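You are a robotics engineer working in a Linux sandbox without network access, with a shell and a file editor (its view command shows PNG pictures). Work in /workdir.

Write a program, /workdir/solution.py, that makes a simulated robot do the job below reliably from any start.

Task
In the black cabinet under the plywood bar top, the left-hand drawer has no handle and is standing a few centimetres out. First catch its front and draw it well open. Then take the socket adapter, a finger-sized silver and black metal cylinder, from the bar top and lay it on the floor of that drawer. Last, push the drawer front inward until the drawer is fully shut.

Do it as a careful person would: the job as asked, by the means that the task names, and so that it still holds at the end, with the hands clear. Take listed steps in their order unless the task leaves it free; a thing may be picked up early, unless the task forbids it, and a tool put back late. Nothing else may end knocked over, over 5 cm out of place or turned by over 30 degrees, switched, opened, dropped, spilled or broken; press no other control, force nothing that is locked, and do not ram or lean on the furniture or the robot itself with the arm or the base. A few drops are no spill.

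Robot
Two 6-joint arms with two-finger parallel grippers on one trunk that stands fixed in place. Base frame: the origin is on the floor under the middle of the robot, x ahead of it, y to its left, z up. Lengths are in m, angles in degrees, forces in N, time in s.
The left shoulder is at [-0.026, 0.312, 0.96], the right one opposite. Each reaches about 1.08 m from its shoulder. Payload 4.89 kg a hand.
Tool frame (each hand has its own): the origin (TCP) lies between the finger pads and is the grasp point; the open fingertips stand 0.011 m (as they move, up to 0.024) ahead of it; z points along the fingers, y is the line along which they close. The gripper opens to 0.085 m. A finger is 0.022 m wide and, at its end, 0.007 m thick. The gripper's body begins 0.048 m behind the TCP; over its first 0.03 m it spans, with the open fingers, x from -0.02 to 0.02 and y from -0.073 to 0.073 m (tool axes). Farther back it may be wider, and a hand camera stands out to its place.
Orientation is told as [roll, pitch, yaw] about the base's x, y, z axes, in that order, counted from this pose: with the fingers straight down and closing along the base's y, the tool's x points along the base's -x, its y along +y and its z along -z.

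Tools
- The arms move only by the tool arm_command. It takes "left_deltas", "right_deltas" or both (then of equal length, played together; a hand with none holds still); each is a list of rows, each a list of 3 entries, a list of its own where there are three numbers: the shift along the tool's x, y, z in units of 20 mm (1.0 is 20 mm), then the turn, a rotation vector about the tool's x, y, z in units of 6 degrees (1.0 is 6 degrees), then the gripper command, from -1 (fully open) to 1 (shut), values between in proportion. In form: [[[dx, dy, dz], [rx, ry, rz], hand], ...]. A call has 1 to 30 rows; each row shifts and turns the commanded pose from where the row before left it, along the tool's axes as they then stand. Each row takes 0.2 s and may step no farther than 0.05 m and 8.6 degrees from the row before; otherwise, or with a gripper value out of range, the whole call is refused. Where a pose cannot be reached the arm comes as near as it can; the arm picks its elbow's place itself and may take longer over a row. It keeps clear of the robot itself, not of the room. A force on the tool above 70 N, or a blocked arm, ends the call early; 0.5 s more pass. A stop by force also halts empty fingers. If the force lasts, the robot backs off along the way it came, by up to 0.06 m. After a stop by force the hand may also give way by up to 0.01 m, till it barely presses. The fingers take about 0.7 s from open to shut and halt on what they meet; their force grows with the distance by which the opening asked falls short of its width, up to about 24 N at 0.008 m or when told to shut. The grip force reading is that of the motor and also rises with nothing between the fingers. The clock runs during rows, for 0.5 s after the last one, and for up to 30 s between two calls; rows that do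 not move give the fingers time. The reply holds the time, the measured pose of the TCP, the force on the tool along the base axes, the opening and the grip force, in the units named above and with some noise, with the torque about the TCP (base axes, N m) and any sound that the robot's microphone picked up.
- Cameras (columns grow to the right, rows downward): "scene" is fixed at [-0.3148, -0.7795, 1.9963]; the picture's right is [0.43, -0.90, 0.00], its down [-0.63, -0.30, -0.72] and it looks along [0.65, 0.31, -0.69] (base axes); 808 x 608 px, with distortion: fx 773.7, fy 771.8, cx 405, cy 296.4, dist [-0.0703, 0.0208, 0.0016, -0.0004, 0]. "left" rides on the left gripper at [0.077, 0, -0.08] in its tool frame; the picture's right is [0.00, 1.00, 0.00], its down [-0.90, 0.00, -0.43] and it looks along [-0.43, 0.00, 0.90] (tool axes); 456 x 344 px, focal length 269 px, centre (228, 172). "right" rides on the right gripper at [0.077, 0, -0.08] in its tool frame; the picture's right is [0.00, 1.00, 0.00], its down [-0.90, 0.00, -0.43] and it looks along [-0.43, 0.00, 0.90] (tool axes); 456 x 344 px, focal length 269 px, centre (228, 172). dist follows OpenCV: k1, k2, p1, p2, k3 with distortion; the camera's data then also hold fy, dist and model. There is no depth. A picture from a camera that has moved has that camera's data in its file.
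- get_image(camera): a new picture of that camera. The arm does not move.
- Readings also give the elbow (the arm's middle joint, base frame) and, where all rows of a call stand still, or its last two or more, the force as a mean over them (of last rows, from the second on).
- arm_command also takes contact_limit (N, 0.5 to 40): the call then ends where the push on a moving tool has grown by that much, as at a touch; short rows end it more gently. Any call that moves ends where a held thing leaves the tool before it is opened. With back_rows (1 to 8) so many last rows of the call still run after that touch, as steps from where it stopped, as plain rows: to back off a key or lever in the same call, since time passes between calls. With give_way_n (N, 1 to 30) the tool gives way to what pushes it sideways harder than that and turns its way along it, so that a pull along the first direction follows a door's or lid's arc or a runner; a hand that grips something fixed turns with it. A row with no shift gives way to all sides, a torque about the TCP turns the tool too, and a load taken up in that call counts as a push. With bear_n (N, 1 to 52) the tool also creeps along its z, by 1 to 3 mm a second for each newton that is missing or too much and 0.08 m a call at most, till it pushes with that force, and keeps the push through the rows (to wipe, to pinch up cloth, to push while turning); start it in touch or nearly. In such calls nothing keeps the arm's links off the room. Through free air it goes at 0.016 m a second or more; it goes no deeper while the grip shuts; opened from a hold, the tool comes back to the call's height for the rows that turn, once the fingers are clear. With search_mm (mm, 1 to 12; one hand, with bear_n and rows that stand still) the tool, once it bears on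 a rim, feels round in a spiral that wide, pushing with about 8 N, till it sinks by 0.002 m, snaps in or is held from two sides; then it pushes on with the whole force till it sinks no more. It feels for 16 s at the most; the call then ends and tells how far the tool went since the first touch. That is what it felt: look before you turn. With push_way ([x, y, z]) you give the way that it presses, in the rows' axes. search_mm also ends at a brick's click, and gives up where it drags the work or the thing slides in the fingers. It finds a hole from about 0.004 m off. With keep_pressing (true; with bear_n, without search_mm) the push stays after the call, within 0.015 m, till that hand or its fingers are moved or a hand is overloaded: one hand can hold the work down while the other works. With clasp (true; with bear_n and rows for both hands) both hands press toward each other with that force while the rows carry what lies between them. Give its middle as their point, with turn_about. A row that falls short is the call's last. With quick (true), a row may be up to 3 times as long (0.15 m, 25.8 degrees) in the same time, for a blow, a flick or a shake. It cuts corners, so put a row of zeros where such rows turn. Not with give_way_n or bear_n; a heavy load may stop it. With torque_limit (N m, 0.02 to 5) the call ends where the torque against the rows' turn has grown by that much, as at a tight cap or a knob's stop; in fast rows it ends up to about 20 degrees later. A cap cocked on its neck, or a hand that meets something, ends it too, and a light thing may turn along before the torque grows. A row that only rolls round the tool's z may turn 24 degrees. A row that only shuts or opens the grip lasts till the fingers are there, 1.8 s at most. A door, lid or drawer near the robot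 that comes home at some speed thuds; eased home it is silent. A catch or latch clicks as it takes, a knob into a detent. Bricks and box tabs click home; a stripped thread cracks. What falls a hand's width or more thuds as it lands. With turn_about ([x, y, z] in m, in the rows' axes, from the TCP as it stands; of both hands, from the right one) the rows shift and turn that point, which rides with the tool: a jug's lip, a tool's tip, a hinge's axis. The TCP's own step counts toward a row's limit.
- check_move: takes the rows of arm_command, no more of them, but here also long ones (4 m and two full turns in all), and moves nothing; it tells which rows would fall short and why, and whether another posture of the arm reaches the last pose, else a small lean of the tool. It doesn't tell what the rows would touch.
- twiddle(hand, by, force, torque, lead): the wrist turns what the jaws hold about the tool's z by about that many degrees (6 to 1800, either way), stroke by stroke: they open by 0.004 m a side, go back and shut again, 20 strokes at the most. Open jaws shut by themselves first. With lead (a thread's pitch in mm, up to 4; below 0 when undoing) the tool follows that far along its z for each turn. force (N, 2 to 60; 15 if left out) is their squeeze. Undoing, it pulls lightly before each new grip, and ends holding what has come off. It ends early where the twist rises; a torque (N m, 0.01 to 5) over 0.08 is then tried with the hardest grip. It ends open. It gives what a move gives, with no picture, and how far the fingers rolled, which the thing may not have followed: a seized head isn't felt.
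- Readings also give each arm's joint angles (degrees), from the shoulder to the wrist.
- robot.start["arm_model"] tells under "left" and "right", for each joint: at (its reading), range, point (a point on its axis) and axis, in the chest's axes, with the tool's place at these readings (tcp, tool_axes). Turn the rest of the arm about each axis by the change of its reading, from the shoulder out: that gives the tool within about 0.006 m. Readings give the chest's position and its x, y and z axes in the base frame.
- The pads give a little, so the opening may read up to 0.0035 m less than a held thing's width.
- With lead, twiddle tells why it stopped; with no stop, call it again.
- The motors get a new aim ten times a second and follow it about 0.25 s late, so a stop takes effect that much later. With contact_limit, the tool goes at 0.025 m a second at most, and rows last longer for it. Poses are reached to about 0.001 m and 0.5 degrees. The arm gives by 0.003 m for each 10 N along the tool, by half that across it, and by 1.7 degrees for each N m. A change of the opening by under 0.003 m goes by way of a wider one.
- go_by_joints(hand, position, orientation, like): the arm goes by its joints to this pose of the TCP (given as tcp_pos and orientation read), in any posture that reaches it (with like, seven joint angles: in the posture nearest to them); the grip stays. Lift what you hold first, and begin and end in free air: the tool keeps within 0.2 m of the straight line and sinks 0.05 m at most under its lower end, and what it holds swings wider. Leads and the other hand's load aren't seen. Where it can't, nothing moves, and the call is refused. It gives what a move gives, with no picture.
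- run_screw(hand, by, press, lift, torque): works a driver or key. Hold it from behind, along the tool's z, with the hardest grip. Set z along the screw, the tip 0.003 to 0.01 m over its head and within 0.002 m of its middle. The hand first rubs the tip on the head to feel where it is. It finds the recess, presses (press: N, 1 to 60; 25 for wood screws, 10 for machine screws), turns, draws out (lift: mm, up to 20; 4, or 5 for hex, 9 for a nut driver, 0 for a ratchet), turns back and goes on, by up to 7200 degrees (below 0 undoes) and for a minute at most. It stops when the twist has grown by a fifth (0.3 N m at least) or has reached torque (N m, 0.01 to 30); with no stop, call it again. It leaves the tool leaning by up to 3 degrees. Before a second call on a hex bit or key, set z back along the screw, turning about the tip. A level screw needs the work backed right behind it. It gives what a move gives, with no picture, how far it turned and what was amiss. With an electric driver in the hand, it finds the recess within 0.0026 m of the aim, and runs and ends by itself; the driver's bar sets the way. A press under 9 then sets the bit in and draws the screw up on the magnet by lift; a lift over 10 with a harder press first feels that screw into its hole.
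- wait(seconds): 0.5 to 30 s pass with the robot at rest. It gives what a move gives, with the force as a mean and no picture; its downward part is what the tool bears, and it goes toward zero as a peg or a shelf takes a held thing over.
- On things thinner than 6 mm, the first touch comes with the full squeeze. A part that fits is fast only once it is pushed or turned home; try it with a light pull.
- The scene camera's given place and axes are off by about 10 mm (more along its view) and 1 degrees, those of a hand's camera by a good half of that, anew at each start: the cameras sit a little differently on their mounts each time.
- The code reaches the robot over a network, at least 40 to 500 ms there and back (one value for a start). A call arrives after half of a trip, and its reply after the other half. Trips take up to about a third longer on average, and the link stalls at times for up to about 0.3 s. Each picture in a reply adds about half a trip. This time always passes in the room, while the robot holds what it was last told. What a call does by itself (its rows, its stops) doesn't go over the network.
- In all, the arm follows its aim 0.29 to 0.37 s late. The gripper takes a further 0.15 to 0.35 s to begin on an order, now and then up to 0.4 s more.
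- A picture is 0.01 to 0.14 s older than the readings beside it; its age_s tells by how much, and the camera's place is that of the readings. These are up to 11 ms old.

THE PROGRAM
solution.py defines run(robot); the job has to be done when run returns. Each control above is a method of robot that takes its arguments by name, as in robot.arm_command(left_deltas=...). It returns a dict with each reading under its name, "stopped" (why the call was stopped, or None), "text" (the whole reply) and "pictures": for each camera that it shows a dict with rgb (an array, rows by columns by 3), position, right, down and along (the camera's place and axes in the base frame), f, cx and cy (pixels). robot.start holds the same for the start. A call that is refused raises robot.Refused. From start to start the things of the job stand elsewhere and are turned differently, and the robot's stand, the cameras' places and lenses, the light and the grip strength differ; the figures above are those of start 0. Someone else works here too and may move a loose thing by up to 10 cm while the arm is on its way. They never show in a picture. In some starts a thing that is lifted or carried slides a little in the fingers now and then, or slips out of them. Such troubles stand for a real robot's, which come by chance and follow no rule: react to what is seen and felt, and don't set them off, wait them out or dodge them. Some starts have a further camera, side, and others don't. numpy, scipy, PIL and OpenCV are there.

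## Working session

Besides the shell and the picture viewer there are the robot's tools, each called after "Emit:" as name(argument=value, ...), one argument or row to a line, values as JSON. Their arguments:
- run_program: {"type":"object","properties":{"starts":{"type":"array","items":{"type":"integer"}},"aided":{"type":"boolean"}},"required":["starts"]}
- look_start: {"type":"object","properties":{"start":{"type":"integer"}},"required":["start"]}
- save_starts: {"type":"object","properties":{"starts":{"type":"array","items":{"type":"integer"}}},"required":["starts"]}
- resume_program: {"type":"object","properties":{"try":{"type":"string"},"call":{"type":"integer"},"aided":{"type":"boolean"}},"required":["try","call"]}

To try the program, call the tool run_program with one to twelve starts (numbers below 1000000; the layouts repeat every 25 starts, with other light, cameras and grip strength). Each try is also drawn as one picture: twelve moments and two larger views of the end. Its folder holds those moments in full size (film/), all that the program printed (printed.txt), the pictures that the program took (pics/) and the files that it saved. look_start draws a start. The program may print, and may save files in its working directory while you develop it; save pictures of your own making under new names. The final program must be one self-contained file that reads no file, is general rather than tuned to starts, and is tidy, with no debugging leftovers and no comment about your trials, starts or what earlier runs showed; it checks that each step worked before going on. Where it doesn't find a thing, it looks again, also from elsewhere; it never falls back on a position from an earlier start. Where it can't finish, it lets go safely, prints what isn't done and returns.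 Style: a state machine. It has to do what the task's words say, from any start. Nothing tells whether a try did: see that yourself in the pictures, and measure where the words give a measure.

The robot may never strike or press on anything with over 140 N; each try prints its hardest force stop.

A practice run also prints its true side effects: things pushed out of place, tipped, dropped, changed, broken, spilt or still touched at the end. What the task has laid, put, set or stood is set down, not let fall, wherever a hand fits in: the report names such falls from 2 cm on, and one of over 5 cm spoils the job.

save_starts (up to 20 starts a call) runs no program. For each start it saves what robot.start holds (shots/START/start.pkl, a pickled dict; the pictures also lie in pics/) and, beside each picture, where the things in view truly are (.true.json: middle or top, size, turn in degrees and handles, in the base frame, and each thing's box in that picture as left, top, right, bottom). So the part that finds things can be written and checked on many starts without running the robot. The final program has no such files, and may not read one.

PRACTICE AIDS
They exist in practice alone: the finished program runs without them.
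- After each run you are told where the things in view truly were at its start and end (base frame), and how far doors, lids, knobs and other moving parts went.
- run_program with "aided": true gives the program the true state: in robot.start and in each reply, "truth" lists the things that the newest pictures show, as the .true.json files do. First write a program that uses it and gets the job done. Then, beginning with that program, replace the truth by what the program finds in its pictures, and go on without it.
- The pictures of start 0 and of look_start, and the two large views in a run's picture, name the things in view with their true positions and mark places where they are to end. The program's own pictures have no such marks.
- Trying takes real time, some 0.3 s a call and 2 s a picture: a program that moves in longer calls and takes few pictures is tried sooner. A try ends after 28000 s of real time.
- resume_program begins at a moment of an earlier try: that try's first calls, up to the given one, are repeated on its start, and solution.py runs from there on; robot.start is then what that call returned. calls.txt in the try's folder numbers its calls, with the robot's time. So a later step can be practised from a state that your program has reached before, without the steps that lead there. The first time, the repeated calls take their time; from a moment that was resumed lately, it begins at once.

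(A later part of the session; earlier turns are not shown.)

View /workdir/pics/scenes1.png

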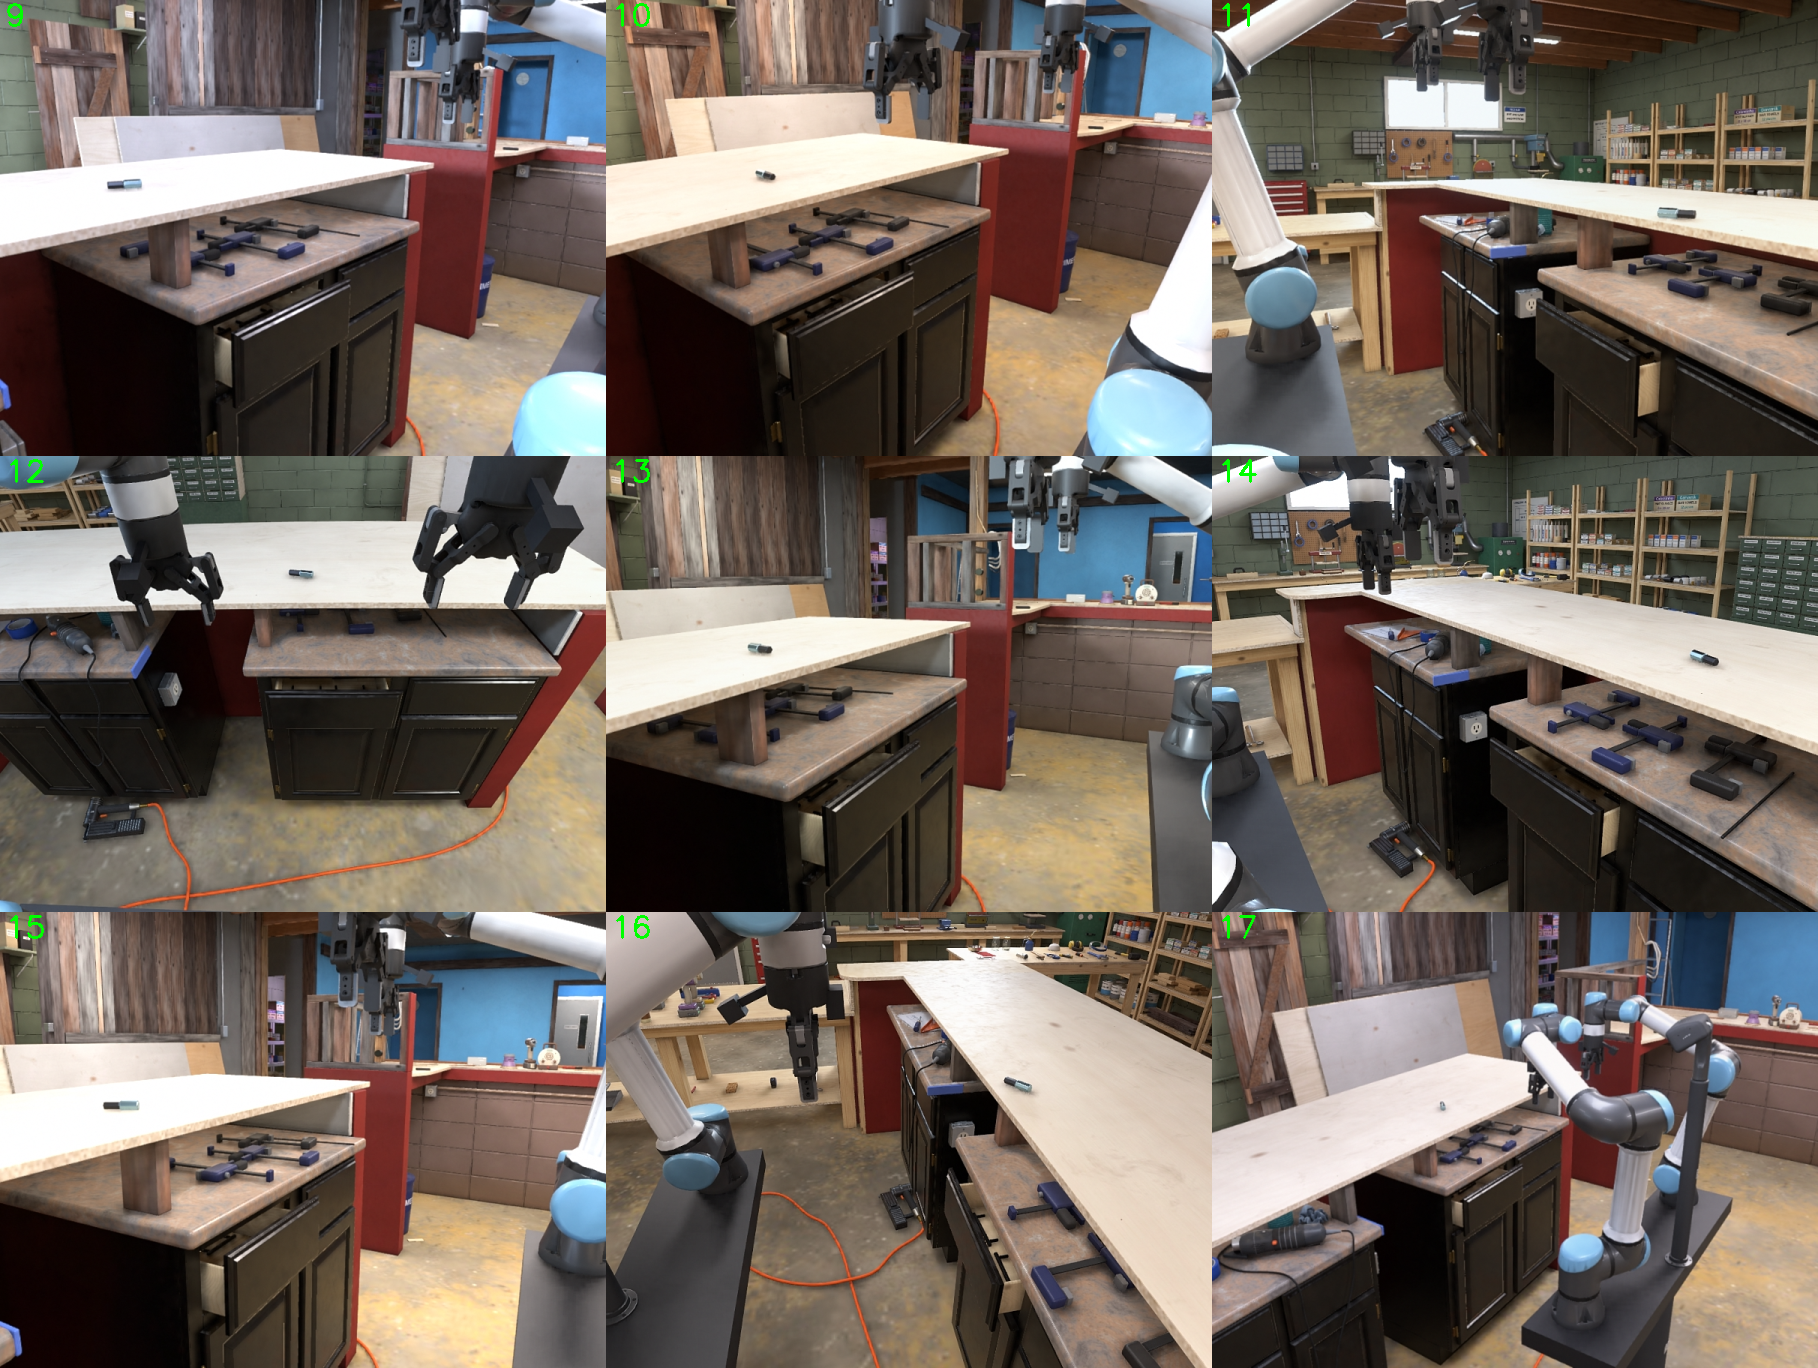

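View /workdir/pics/hands0.png

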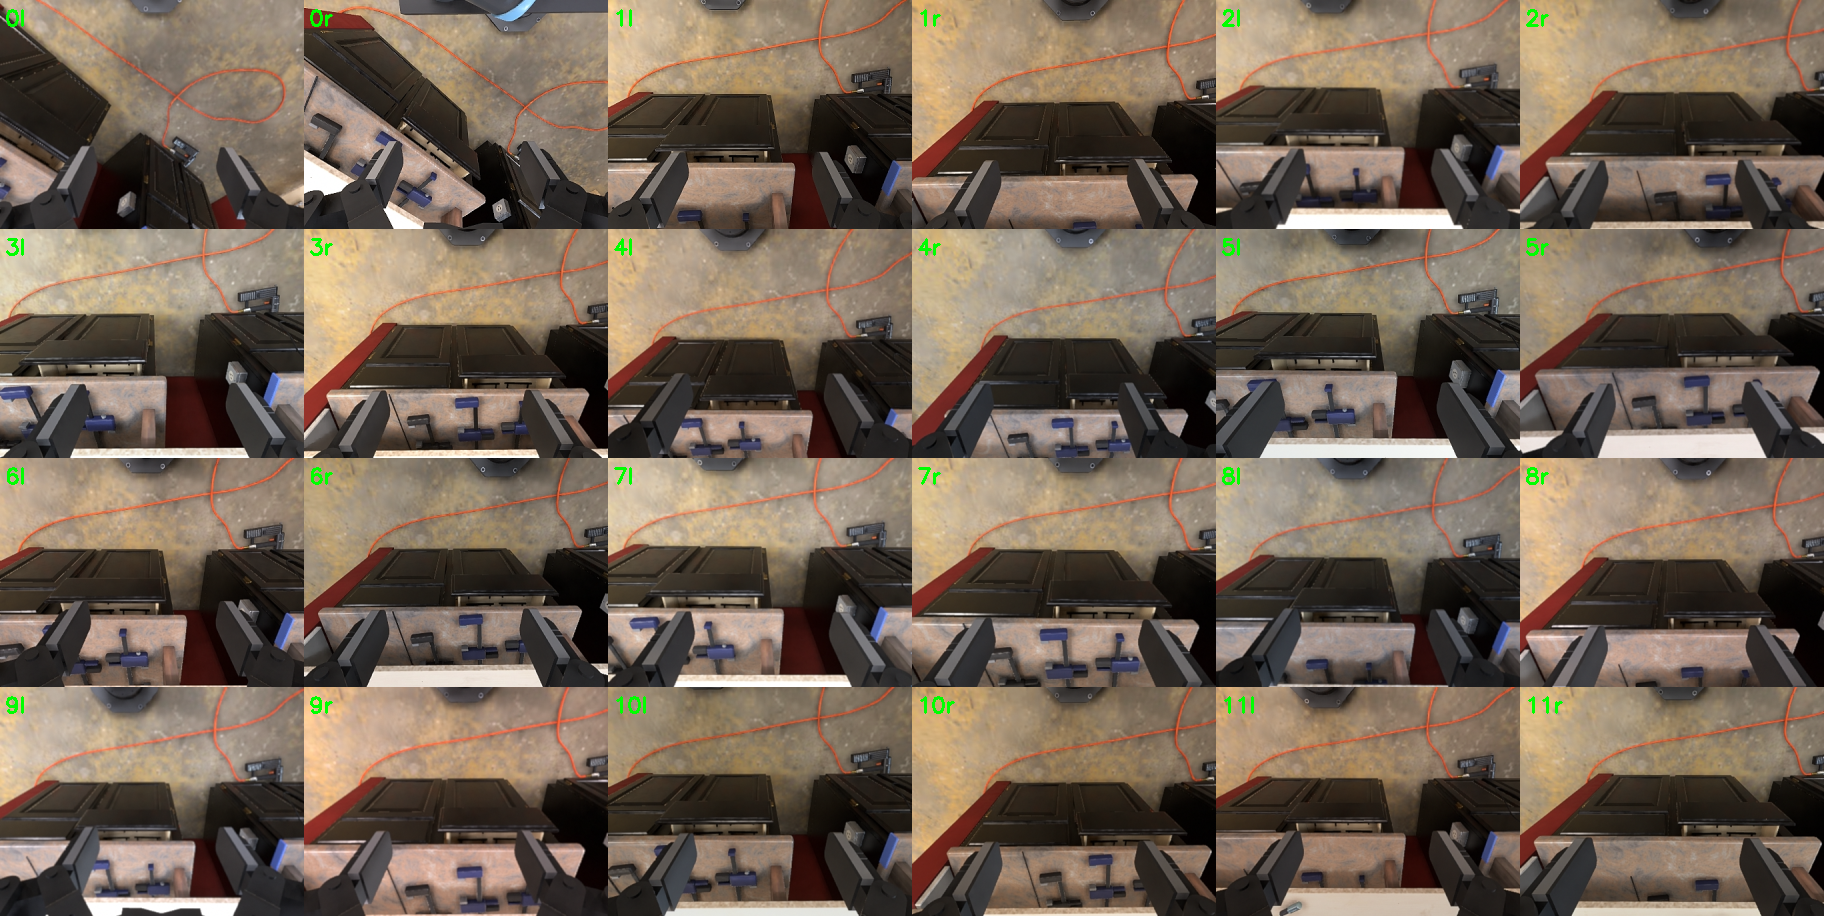

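```bash
cd /workdir; python3 -c "
import cv2,numpy as np
a=cv2.imread('shots/16/pics/000_scene.png')[330:608,400:700]
b=cv2.imread('shots/11/pics/000_scene.png')[330:608,400:700]
c=cv2.imread('shots/13/pics/000_scene.png')[330:608,180:480]
d=cv2.imread('shots/3/pics/000_left.png')[66:344,0:300]
im=np.vstack([np.hstack([a,b]),np.hstack([c,d])])
im=(255*(im/255.)**0.6).astype(np.uint8)
cv2.imwrite('pics/z.png',cv2.resize(im,None,fx=2.6,fy=2.6,interpolation=cv2.INTER_CUBIC))
"
```

```text
(no output)
```

View /workdir/pics/z.png

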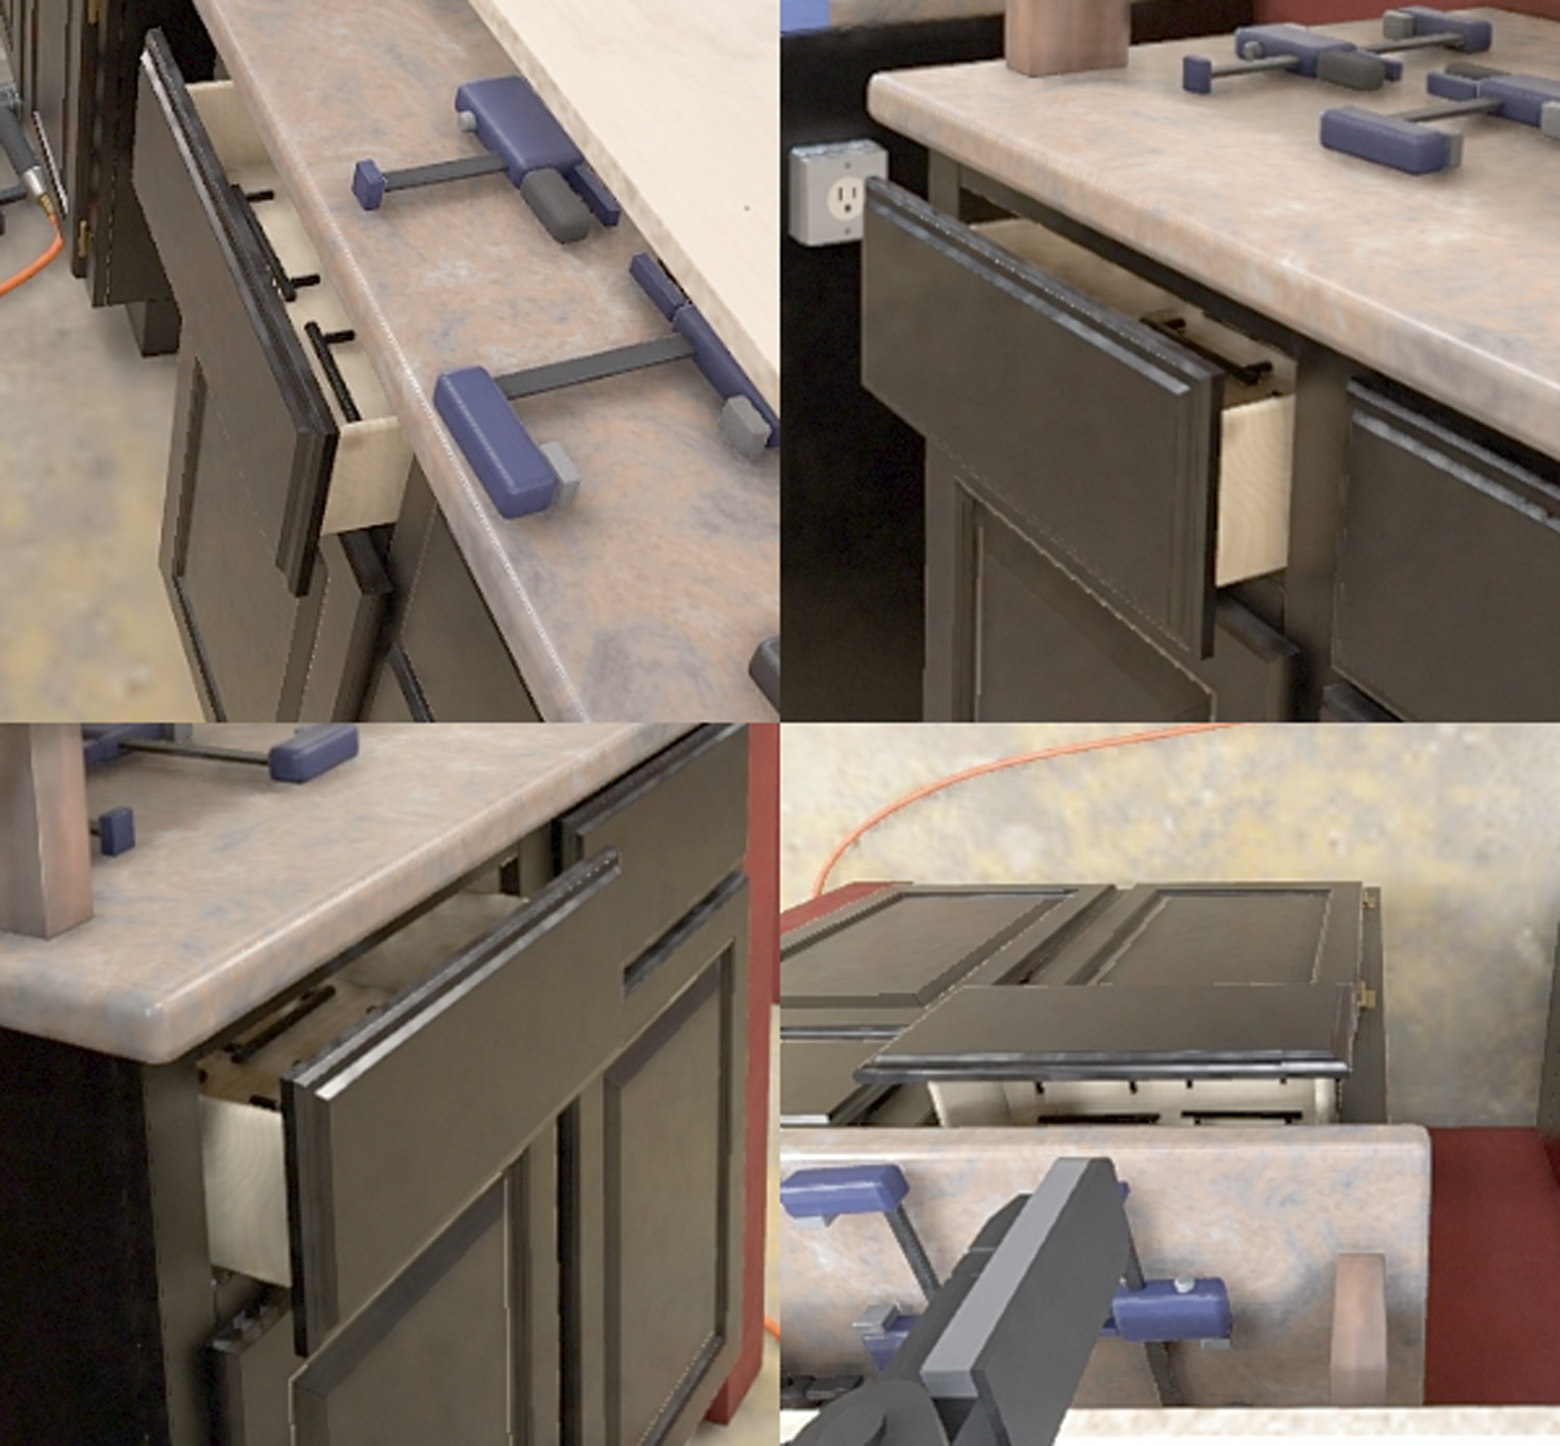

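```bash
mkdir -p /workdir/dev; cd /workdir; cat > dev/util.py <<'E'
import pickle,json,numpy as np,cv2
np.set_printoptions(precision=4,suppress=True,linewidth=160)
def load(s):
    d=pickle.load(open(f'/workdir/shots/{s}/start.pkl','rb'))
    t=json.load(open(f'/workdir/shots/{s}/pics/000_scene.true.json'))['things']
    return d,t
def ray(c,u,v):
    K=np.array([[c['f'],0,c['cx']],[0,c.get('fy',c['f']),c['cy']],[0,0,1.]])
    x,y=cv2.undistortPoints(np.array([[[u,v]]],float),K,np.array(c.get('dist',[0,0,0,0,0]),float)).ravel()
    d=np.array(c['right'])*x+np.array(c['down'])*y+np.array(c['along'])
    return np.array(c['position'],float),d/np.linalg.norm(d)
def tri(rays):
    A=np.zeros((3,3));b=np.zeros(3)
    for o,d in rays:
        M=np.eye(3)-np.outer(d,d);A+=M;b+=M@o
    p=np.linalg.solve(A,b)
    return p,[round(float(np.linalg.norm(np.cross(p-o,d))),4) for o,d in rays]
def loadpic(path):
    c=json.load(open(path[:-4]+'.json'))
    for k in ('position','right','down','along'): c[k]=np.array(c[k])
    c['rgb']=cv2.imread(path)[:,:,::-1].copy()
    return c
E
python3 -c "
import sys;sys.path.insert(0,'dev')
from util import *
def r(s,cam,u,v):
    d,t=load(s);o,dd=ray(d['pictures'][cam],u,v);h=np.array(t[0]['handles'][0]);h[2]=0
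    return o-h,dd
print('TL',tri([r(16,'scene',460.8,341.5),r(11,'scene',438.5,398.5),r(13,'scene',288.5,466.5),r(3,'left',(1352-780)/2.6,66+(1075-723)/2.6)]))
print('TR',tri([r(16,'scene',529.2,496.5),r(11,'scene',570,474.6),r(13,'scene',413.8,378),r(3,'left',(858-780)/2.6,66+(1078-723)/2.6)]))
print('corner',tri([r(11,'scene',435.4,360),r(13,'scene',241.5,438.5),r(3,'left',(1425-780)/2.6,66+(1145-723)/2.6)]))
for s,cam,u,v in [(3,'left',200,66+(1410-723)/2.6),(0,'scene',700,604),(0,'scene',302,2),(12,'scene',400,203),(12,'scene',400,90)]:
    o,d=r(s,cam,u,v);print(o+d*(1.08-o[2])/d[2])
"
```

```text
TL (array([0.0122, 0.1933, 0.8447]), [0.0172, 0.0285, 0.0182, 0.016])
TR (array([ 0.0074, -0.2123,  0.8447]), [0.0134, 0.017, 0.0221, 0.015])
corner (array([0.0439, 0.2459, 0.8971]), [0.016, 0.018, 0.0209])
[0.0915 0.1844 1.08  ]
[-0.4135 -0.499   1.08  ]
[0.8988 0.8502 1.08  ]
[0.0568 0.1025 1.08  ]
[0.7629 0.1296 1.08  ]
```

```bash
cd /workdir; cat > dev/lib.py <<'E'
import numpy as np, cv2, pickle, os, time
from scipy.spatial.transform import Rotation as Rot
np.set_printoptions(precision=4,suppress=True,linewidth=160)
DOWN=np.diag([-1.,1.,-1.])
def rot(axis,deg):
    a=np.array(axis,float);return Rot.from_rotvec(a/np.linalg.norm(a)*np.radians(deg)).as_matrix()
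def ori(o): return Rot.from_euler('xyz',o,degrees=True).as_matrix()@DOWN
def toolR(az,tilt,spin=0):
    """fingers lean by tilt toward azimuth az; spin 0: camera below, 180: camera above"""
    return rot([0,0,1],az)@rot([0,1,0],-tilt)@DOWN@rot([0,0,1],spin)
class Arm:
    def __init__(s,robot,side):
        s.robot=robot;s.side=side;s.grip=-1.;s.note(robot.start)
    def note(s,r):
        s.r=r;s.p=np.array(r[s.side+'_tcp_pos']);s.R=ori(r[s.side+'_orientation'])
        s.f=np.array(r[s.side+'_ft_force']);s.opening=r[s.side+'_opening'];s.q=np.array(r[s.side+'_joint angles'])
    def rows(s,way,step=0.04,turn=8.):
        p,R=s.p,s.R;out=[]
        for p1,R1 in way:
            p1=np.array(p1,float);R1=R if R1 is None else R1
            rv=Rot.from_matrix(R.T@R1).as_rotvec()
            n=max(1,int(np.ceil(max(np.linalg.norm(p1-p)/step,np.degrees(np.linalg.norm(rv))/turn))))
            dp=(p1-p)/n;dR=Rot.from_rotvec(rv/n).as_matrix()
            for i in range(n):
                out.append([(R.T@dp/0.02).tolist(),(np.degrees(rv/n)/6).tolist(),s.grip]);R=R@dR
            p=p1
        return out
    def send(s,rows,**kw):
        for i in range(0,len(rows),30):
            r=s.robot.arm_command(**{s.side+'_deltas':rows[i:i+30]},**kw);s.note(r)
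            if r['stopped']: break
        return r
    def go(s,*way,step=0.04,turn=8.,**kw):
        r=s.send(s.rows(way,step,turn),**kw)
        print(s.side,'go',np.array(way[-1][0]),'->',s.p,'dR %.1f'%(0 if way[-1][1] is None else np.degrees(Rot.from_matrix(s.R.T@way[-1][1]).magnitude())),'F',s.f,'q',s.q,'open',s.opening,'t',r['time_s'],r['stopped'],list(r.get('pictures',{})))
        return r
    def fingers(s,g):
        s.grip=g;r=s.send([[[0,0,0],[0,0,0],g]]);print('fingers',g,s.opening,r['text'][-300:]);return r
    def look(s):
        r=s.robot.get_image(camera=s.side);s.note(r);return r['pictures'][s.side]
E
cat > dev/ex1.py <<'E'
def run(robot):
    t=robot.start['truth'];print(t)
    t=t['things'] if isinstance(t,dict) else t
    h=np.array(t[0]['handles'][0]);h[2]=0
    ad=np.array(t[1]['centre'])
    L=Arm(robot,'left');Rr=Arm(robot,'right')
    log=[]
    def shot(a,p,R):
        r=a.go((p,R));pic=a.look();log.append((a.side,a.p,a.R,a.q,pic))
        return r
    Rr.go(([0.35,-0.35,1.3],None))
    r=shot(L,h+[-0.1,0.1,1.25],toolR(0,0));print(r['text']);print(r.keys())
    shot(L,h+[-0.1,0.15,1.05],toolR(0,0))
    shot(L,h+[-0.08,0.2,0.95],toolR(0,0))
    shot(L,h+[-0.08,0.0,0.95],toolR(0,0))
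    shot(L,h+[-0.08,-0.15,0.95],toolR(0,0))
    shot(L,h+[-0.2,0.1,1.0],toolR(0,30))
    shot(L,h+[-0.15,0.2,0.9],toolR(0,50))
    shot(L,h+[-0.15,0.35,0.95],toolR(-45,30))
    shot(L,h+[-0.1,0.35,0.95],toolR(-90,20))
    shot(L,h+[-0.15,0.2,1.25],toolR(0,20))
    shot(L,[0.75,ad[1],1.3],toolR(0,20))
    shot(L,[ad[0]-0.08,ad[1],1.2],toolR(0,30))
    pickle.dump(log,open('log.pkl','wb'))
E
cat dev/lib.py dev/ex1.py > solution.py
```

```text
(no output)
```

Emit:
run_program(
  starts=[3],
  aided=true,
)

```text
start 3: the program crashed; ended at 4 s after 3 calls; force stops 0; side effects: none; picture: runs/003_start3/film.png
truly, at the start (base frame, m): far black cabinet left drawer middle [0.877, 0.134, 0.749], slid to 0.06 (shut 0.0, open 0.36); socket adapter middle [0.941, 0.237, 1.091], turned -132.0 degrees; far black cabinet left drawer floor top [0.907, 0.132, 0.722], turned -90.0 degrees
truly, at the end (base frame, m): far black cabinet left drawer middle [0.877, 0.134, 0.749], slid to 0.06 (shut 0.0, open 0.36); socket adapter middle [0.941, 0.237, 1.091], turned -132.0 degrees; far black cabinet left drawer floor top [0.907, 0.132, 0.722], turned -90.0 degrees; bar clamp release button middle [0.848, 0.2, 0.927], slid to -0.0 (shut 0.0, open 0.004); bar clamp jaw middle [0.878, 0.175, 0.927], slid to 0.0 (shut -0.08, open 0.1)
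truly, parts that move: far black cabinet left drawer slides from 0 (shut) to 360 (open) mm: 60 at the start, 60 to 60 on the way, 60 at the end; bar clamp release button slides from 0 (shut) to 4 (open) mm: -0 at the start, -0 to -0 on the way, -0 at the end; bar clamp jaw slides from -80 (shut) to 100 (open) mm: 0 at the start, 0 to 0 on the way, 0 at the end
[{'name': 'far black cabinet left drawer', 'centre': [0.877, 0.134, 0.749], 'handles': [[0.695, 0.132, 0.695]], 'moves': 'slides', 'axis': [-1.0, 0.0, 0.0], 'now': 0.06, 'shut_open': [0.0, 0.36]}, {'name': 'socket adapter', 'centre': [0.941, 0.237, 1.091], 'size': [0.075, 0.022, 0.022], 'yaw': -132.0, 'tilt': 0, 'foot_top_z': [1.08, 1.102]}, {'name': 'far black cabinet left drawer floor', 'top': [0.907, 0.132, 0.722], 'size': [0.321, 0.34], 'yaw': -90.0}]
right go [ 0.35 -0.35  1.3 ] -> [ 0.3508 -0.3488  1.3004] dR 0.0 F [-0.2 -0.1  0. ] q [-13.1 -24.1   0.   84.4  60.3  89.7 -13.1] open 0.0855 t 2.2 None []
left go [0.595 0.232 1.25 ] -> [0.5946 0.2315 1.2505] dR 0.1 F [-0.2 -0.2 -0.4] q [ 5.8 10.4  0.  62.6 72.9 90.1  5.7] open 0.0853 t 4.0 None []
Traceback (most recent call last):
  File "solution.py", line 52, in run
    r=shot(L,h+[-0.1,0.1,1.25],toolR(0,0));print(r['text']);print(r.keys())
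  File "solution.py", line 49, in shot
    r=a.go((p,R));pic=a.look();log.append((a.side,a.p,a.R,a.q,pic))
                      ~~~~~~^^
  File "solution.py", line 40, in look
    r=s.robot.get_image(camera=s.side);s.note(r);return r['pictures'][s.side]
                                       ~~~~~~^^^
  File "solution.py", line 15, in note
    s.r=r;s.p=np.array(r[s.side+'_tcp_pos']);s.R=ori(r[s.side+'_orientation'])
                       ~^^^^^^^^^^^^^^^^^^^
KeyError: 'left_tcp_pos'
```

```bash
cd /workdir; sed -i 's/r=s.robot.get_image(camera=s.side);s.note(r);/r=s.robot.get_image(camera=s.side);s.truth=r.get("truth");/' dev/lib.py; cat dev/lib.py dev/ex1.py > solution.py
```

```text
(no output)
```

Emit:
run_program(
  starts=[3],
  aided=true,
)

```text
start 3: the program ran to its end; ended at 32 s after 25 calls; force stops 0; side effects: none; picture: runs/004_start3/film.png
truly, at the start (base frame, m): far black cabinet left drawer middle [0.877, 0.134, 0.749], slid to 0.06 (shut 0.0, open 0.36); socket adapter middle [0.941, 0.237, 1.091], turned -132.0 degrees; far black cabinet left drawer floor top [0.907, 0.132, 0.722], turned -90.0 degrees
truly, at the end (base frame, m): far black cabinet left drawer middle [0.877, 0.134, 0.749], slid to 0.06 (shut 0.0, open 0.36); socket adapter middle [0.941, 0.237, 1.091], turned -132.0 degrees; far black cabinet left drawer floor top [0.907, 0.132, 0.722], turned -90.0 degrees; bar clamp release button middle [0.848, 0.2, 0.927], slid to -0.0 (shut 0.0, open 0.004); bar clamp jaw middle [0.878, 0.175, 0.927], slid to 0.0 (shut -0.08, open 0.1); bar clamp trigger middle [0.898, 0.119, 0.927], slid to -0.0 (shut 0.0, open 0.01); bar clamp middle [0.906, 0.192, 0.927], turned 3.0 degrees; bar clamp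 trigger middle [0.896, 0.041, 0.927], slid to -0.0 (shut 0.0, open 0.01); bar clamp jaw middle [0.917, -0.014, 0.927], slid to 0.0 (shut -0.08, open 0.1); bar clamp middle [0.89, -0.031, 0.927], turned -176.0 degrees
truly, parts that move: far black cabinet left drawer slides from 0 (shut) to 360 (open) mm: 60 at the start, 60 to 60 on the way, 60 at the end; bar clamp release button slides from 0 (shut) to 4 (open) mm: -0 at the start, -0 to -0 on the way, -0 at the end; bar clamp jaw slides from -80 (shut) to 100 (open) mm: 0 at the start, 0 to 0 on the way, 0 at the end; bar clamp trigger slides from 0 (shut) to 10 (open) mm: -0 at the start, -0 to -0 on the way, -0 at the end
right_opening: 0.0855
right_gripper_force: 0.1
right_joint angles: [-13.0, -24.0, 0.0, 84.3, 60.3, 90.0, -12.9]
right_elbow: [-0.1079, -0.3755, 1.3457]
left joints allow a turn about the tool's z of: [180.0, -170.0]
chest position: [0.0, 0.0, 0.9599]
chest axes: [[1.0, -0.0001, 0.0001], [0.0001, 1.0, 0.0], [-0.0001, 0.0, 1.0]]
head pan, tilt: [-4.6, 45.3]
dict_keys(['stopped', 'text', 'time_s', 'left_tcp_pos', 'left_orientation', 'left_ft_force', 'left_wrist_torque', 'left_opening', 'left_gripper_force', 'left_joint angles', 'left_elbow', 'right_tcp_pos', 'right_orientation', 'right_ft_force', 'right_wrist_torque', 'right_opening', 'right_gripper_force', 'right_joint angles', 'right_elbow', "left joints allow a turn about the tool's z of", 'chest position', 'chest axes', 'head pan, tilt', 'truth', 'pictures'])
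left go [0.595 0.282 1.05 ] -> [0.5956 0.282  1.0508] dR 0.0 F [ 0.2  0.4 -0.2] q [  0.4   7.4   0.   95.6 103.   89.9   0.3] open 0.0853 t 6.4 None []
left go [0.615 0.332 0.95 ] -> [0.6147 0.3323 0.9489] dR 0.1 F [ 0.7 -0.5  0. ] q [ -4.8  13.4   0.  104.3 117.6  89.9  -4.9] open 0.0853 t 8.2 None []
left go [0.615 0.132 0.95 ] -> [0.614  0.1312 0.9495] dR 0.2 F [ 0.   0.  -0.1] q [ 15.2  21.3   0.   93.5 114.7  90.2  15.2] open 0.0853 t 10.5 None []
left go [ 0.615 -0.018  0.95 ] -> [ 0.6167 -0.0189  0.9519] dR 0.4 F [-0.4 -0.3  0.3] q [ 27.3  31.8   0.   77.3 109.5  90.   27.4] open 0.0853 t 12.7 None []
left go [0.495 0.232 1.   ] -> [0.4949 0.2338 0.9989] dR 0.5 F [-0.3  1.1  0.7] q [  8.9  -9.9   0.  134.  153.9  94.    7.7] open 0.0853 t 15.3 None []
left go [0.545 0.332 0.9  ] -> [0.545  0.3323 0.9008] dR 0.6 F [-0.1 -0.2  0.7] q [ -8.8  18.    0.  149.2 216.4  83.5  -5.9] open 0.0853 t 17.3 None []
left go [0.545 0.482 0.95 ] -> [0.5442 0.4822 0.951 ] dR 0.4 F [0.3 1.1 0.5] q [-38.9  -1.9   0.  128.1 130.   59.8 -82.9] open 0.0853 t 19.9 None []
left go [0.595 0.482 0.95 ] -> [0.5945 0.4814 0.9495] dR 0.3 F [-0.5 -0.6  0.4] q [ -29.1   12.2    0.   105.3  107.7   72.7 -120.6] open 0.0853 t 22.3 None []
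left go [0.545 0.332 1.25 ] -> [0.5469 0.3315 1.2507] dR 0.3 F [0.  0.2 0. ] q [ -6.4 -12.    0.   91.9  99.8  88.1  -6.1] open 0.0853 t 25.8 None []
left go [0.75  0.237 1.3  ] -> [0.7491 0.2391 1.2985] dR 0.4 F [0.7 0.5 0.4] q [ 4.4 21.9  0.  47.5 89.1 91.5  4.5] open 0.0853 t 29.0 None []
left go [0.861 0.237 1.2  ] -> [0.8625 0.2363 1.2005] dR 0.3 F [-0.5  0.5 -0.1] q [  4.1  30.6   0.   54.3 114.7  91.9   3.7] open 0.0853 t 31.8 None []
```

```bash
cd /workdir; ls runs/004_start3 runs/004_start3/pics; head -c 2500 runs/004_start3/printed.txt; cat runs/004_start3/calls.txt | head; cat > dev/mont.py <<'E'
import sys,cv2,numpy as np,glob
def mont(files,out,cols=3,scale=1.3,gamma=1.0,label=True):
    ims=[]
    for f in files:
        im=cv2.imread(f) if isinstance(f,str) else f
        im=cv2.resize(im,(int(456*scale),int(344*scale)),interpolation=cv2.INTER_CUBIC if scale>1 else cv2.INTER_AREA)
        im=(255*(im/255.)**gamma).astype(np.uint8)
        if label and isinstance(f,str): cv2.putText(im,f.split('/')[1][:14]+' '+f.split('/')[-1][:9],(5,18),0,0.55,(0,255,0),2)
        ims.append(im)
    while len(ims)%cols: ims.append(np.zeros_like(ims[0]))
    cv2.imwrite(out,np.vstack([np.hstack(ims[i:i+cols]) for i in range(0,len(ims),cols)]))
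if __name__=='__main__':
    mont(sys.argv[4:],'/workdir/pics/m.png',int(sys.argv[1]),float(sys.argv[2]),float(sys.argv[3]))
E
python3 dev/mont.py 3 1.3 0.75 runs/004_start3/pics/*_left.png
```

```text
runs/004_start3:
calls.txt
film
film.png
log.pkl
pics
printed.txt
solution.py

runs/004_start3/pics:
000_left.json
000_left.png
000_right.json
000_right.png
000_scene.json
000_scene.png
003_left.json
003_left.png
006_left.json
006_left.png
008_left.json
008_left.png
010_left.json
010_left.png
013_left.json
013_left.png
015_left.json
015_left.png
017_left.json
017_left.png
020_left.json
020_left.png
022_left.json
022_left.png
025_left.json
025_left.png
027_left.json
027_left.png
030_left.json
030_left.png
[{'name': 'far black cabinet left drawer', 'centre': [0.877, 0.134, 0.749], 'handles': [[0.695, 0.132, 0.695]], 'moves': 'slides', 'axis': [-1.0, 0.0, 0.0], 'now': 0.06, 'shut_open': [0.0, 0.36]}, {'name': 'socket adapter', 'centre': [0.941, 0.237, 1.091], 'size': [0.075, 0.022, 0.022], 'yaw': -132.0, 'tilt': 0, 'foot_top_z': [1.08, 1.102]}, {'name': 'far black cabinet left drawer floor', 'top': [0.907, 0.132, 0.722], 'size': [0.321, 0.34], 'yaw': -90.0}]
right go [ 0.35 -0.35  1.3 ] -> [ 0.3508 -0.3488  1.3004] dR 0.0 F [-0.2 -0.1  0. ] q [-13.1 -24.1   0.   84.4  60.3  89.7 -13.1] open 0.0855 t 2.2 None []
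left go [0.595 0.232 1.25 ] -> [0.5947 0.2319 1.2502] dR 0.1 F [-0.2 -0.2 -0.4] q [ 5.7 10.3  0.  62.7 72.9 90.1  5.7] open 0.0853 t 4.1 None []
time_s: 4.1
left_tcp_pos: [0.5947, 0.2319, 1.2502]
left_orientation: [0.1, 0.1, 0.0]
left_ft_force: [-0.2, -0.2, -0.4]
left_wrist_torque: [-0.03, 0.04, 0.02]
left_opening: 0.0853
left_gripper_force: 0.0
left_joint angles: [5.7, 10.3, 0.0, 62.7, 72.9, 90.1, 5.7]
left_elbow: [0.1339, 0.4064, 1.3794]
right_tcp_pos: [0.3507, -0.3496, 1.3006]
right_orientation: [0.0, 0.0, 0.0]
right_ft_force: [0.1, 0.0, 0.3]
right_wrist_torque: [0.0, -0.03, 0.01]
right_opening: 0.0855
right_gripper_force: 0.1
right_joint angles: [-13.0, -24.0, 0.0, 84.3, 60.3, 90.0, -12.9]
right_elbow: [-0.1079, -0.3755, 1.3457]
left joints allow a turn about the tool's z of: [180.0, -170.0]
chest position: [0.0, 0.0, 0.9599]
chest axes: [[1.0, -0.0001, 0.0001], [0.0001, 1.0, 0.0], [-0.0001, 0.0, 1.0]]
head pan, tilt: [-4.6, 45.3]
dict_keys(['stopped', 'text', 'time_s', 'left_tcp_pos', 'left_orientation', 'left_ft_force', 'left_wrist_torque', 'left_opening', 'left_gripper_force', 'left_joint angles', 'left_elbow', 'right_tcp_pos', 'right_orientation', 'right_ft_force', 'right_wrist_torque', 'right_opening', 'right_gripper_force', 'right_joint angles', 'right_elbow', "left joints allow a turn about the tool's z of", 'chest position', 'chest axes', 'head pan, tilt', 'truth', 'pictures'])
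left go [0.595 0.282 1.05 ] -> [0.5956 0.282  1.0508] dR 0.0 F [ 0.2  0.4 -0.2] q [  0.4   7.4   0.   95.6 103.   89.9   0.3] open 0.0853 t 6.4 None []
left go [0.615 0.332 0.95 ] -> [0.6147 0.3323 0.9489] dR 0.1 F [ 0.7 -0.5  0. ] q [ -4.8  13.4   0.  104.3 117.6  89.9  -4.9] open 0.0853 t 8.2 None []
left go [0.615 0.132 0.95 ] -> [0.614  0.1312 0.9495] dR 0.2 F [ 0.   0.  -0.1] q [ 15.2  21.3   0.   93.5 114.7  90.2  15.2] open 0.0853 t 10.5 None []
left go [ 0.611 2.2 s arm_command
2 4.1 s arm_command
3 4.3 s get_image
4 6.4 s arm_command
5 6.6 s get_image
6 8.2 s arm_command
7 8.4 s get_image
8 10.5 s arm_command
9 10.8 s get_image
10 12.7 s arm_command
```

View /workdir/pics/m.png

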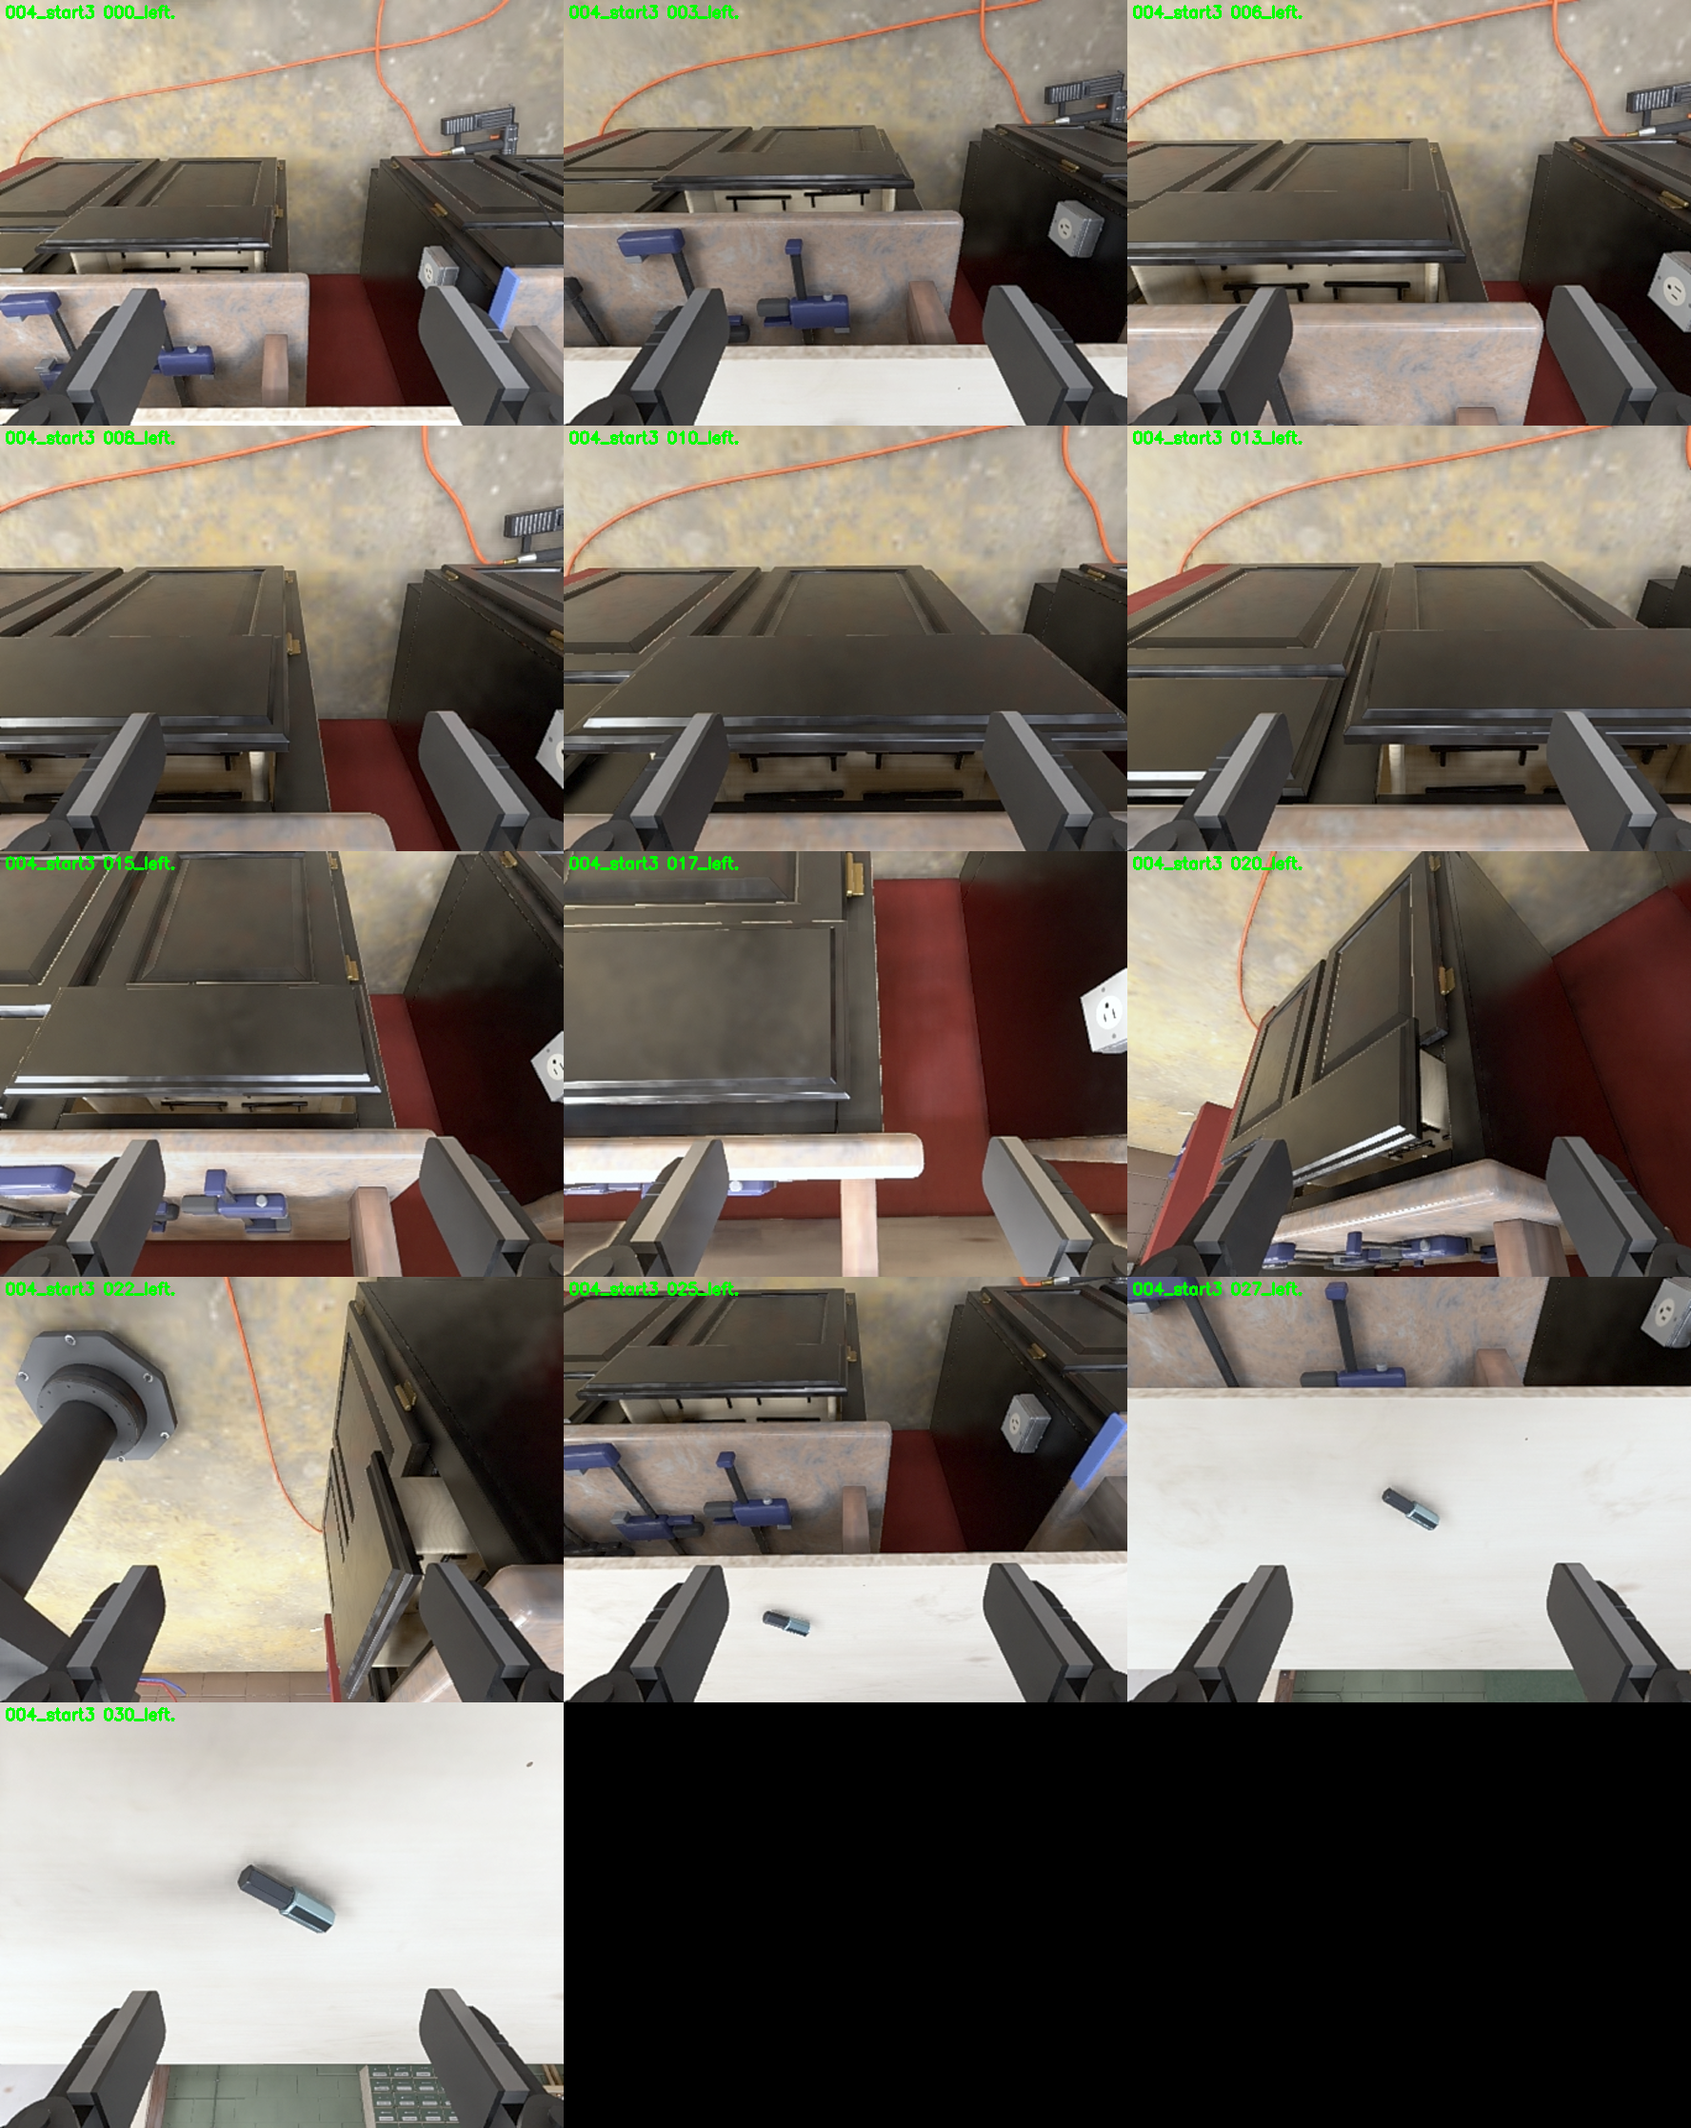

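```bash
cd /workdir; cat >> dev/util.py <<'E'
def proj(c,P):
    P=np.asarray(P,float);Q=P-c['position'];z=Q@c['along']
    x=Q@c['right']/z;y=Q@c['down']/z
    if 'dist' in c:
        k1,k2,p1,p2,k3=c['dist'];r2=x*x+y*y;g=1+k1*r2+k2*r2*r2+k3*r2**3
        x,y=x*g+2*p1*x*y+p2*(r2+2*x*x),y*g+p1*(r2+2*y*y)+2*p2*x*y
    return c['cx']+c['f']*x,c['cy']+c.get('fy',c['f'])*y,z
E
cat > dev/xs.py <<'E'
import sys;sys.path.insert(0,'/workdir/dev')
from util import *
import glob
from scipy.signal import find_peaks
fs=sorted(glob.glob('runs/004_start3/pics/*_left.png'))
S=4000
W,H=int(0.3*S),int(0.34*S)
im=np.full((H,W,3),255,np.uint8)
def P(x,z): return (int((x+0.05)*S),int((1.12-z)*S))
for x in np.arange(-0.04,0.25,0.02):
    cv2.line(im,P(x,0.7),P(x,1.2),(225,225,225));cv2.putText(im,'%.2f'%x,(P(x,0)[0]-15,15),0,0.45,(0,0,0))
for z in np.arange(0.8,1.12,0.02):
    cv2.line(im,P(-0.1,z),P(0.3,z),(225,225,225));cv2.putText(im,'%.2f'%z,(0,P(0,z)[1]),0,0.45,(0,0,0))
cols=[(255,0,0),(0,160,0),(0,0,255),(200,0,200),(0,170,170),(150,150,0),(0,0,0),(0,120,255),(120,120,255)]
for k,(i,u0,u1) in enumerate([(0,170,200),(1,200,225),(2,160,220),(4,160,300),(6,140,165),(7,140,200),(10,150,200),(11,150,200)]):
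    c=loadpic(fs[i]);g=np.log(c['rgb'].astype(float).mean(2)+10)
    pr=np.median(g[:,u0:u1],1);d=np.abs(np.diff(pr))
    for v in find_peaks(d,height=0.13)[0]:
        vv=v+0.5+0.5*(d[v+1]-d[v-1])/(2*d[v]-d[v-1]-d[v+1])
        o,r=ray(c,(u0+u1)/2,vv);o=o-[0.695,0,0];e=o+r*1.5
        cv2.line(im,P(o[0],o[2]),P(e[0],e[2]),cols[k],2 if d[v]>0.4 else 1,cv2.LINE_AA)
cv2.imwrite('pics/z.png',im)
E
python3 dev/xs.py
```

```text
(no output)
```

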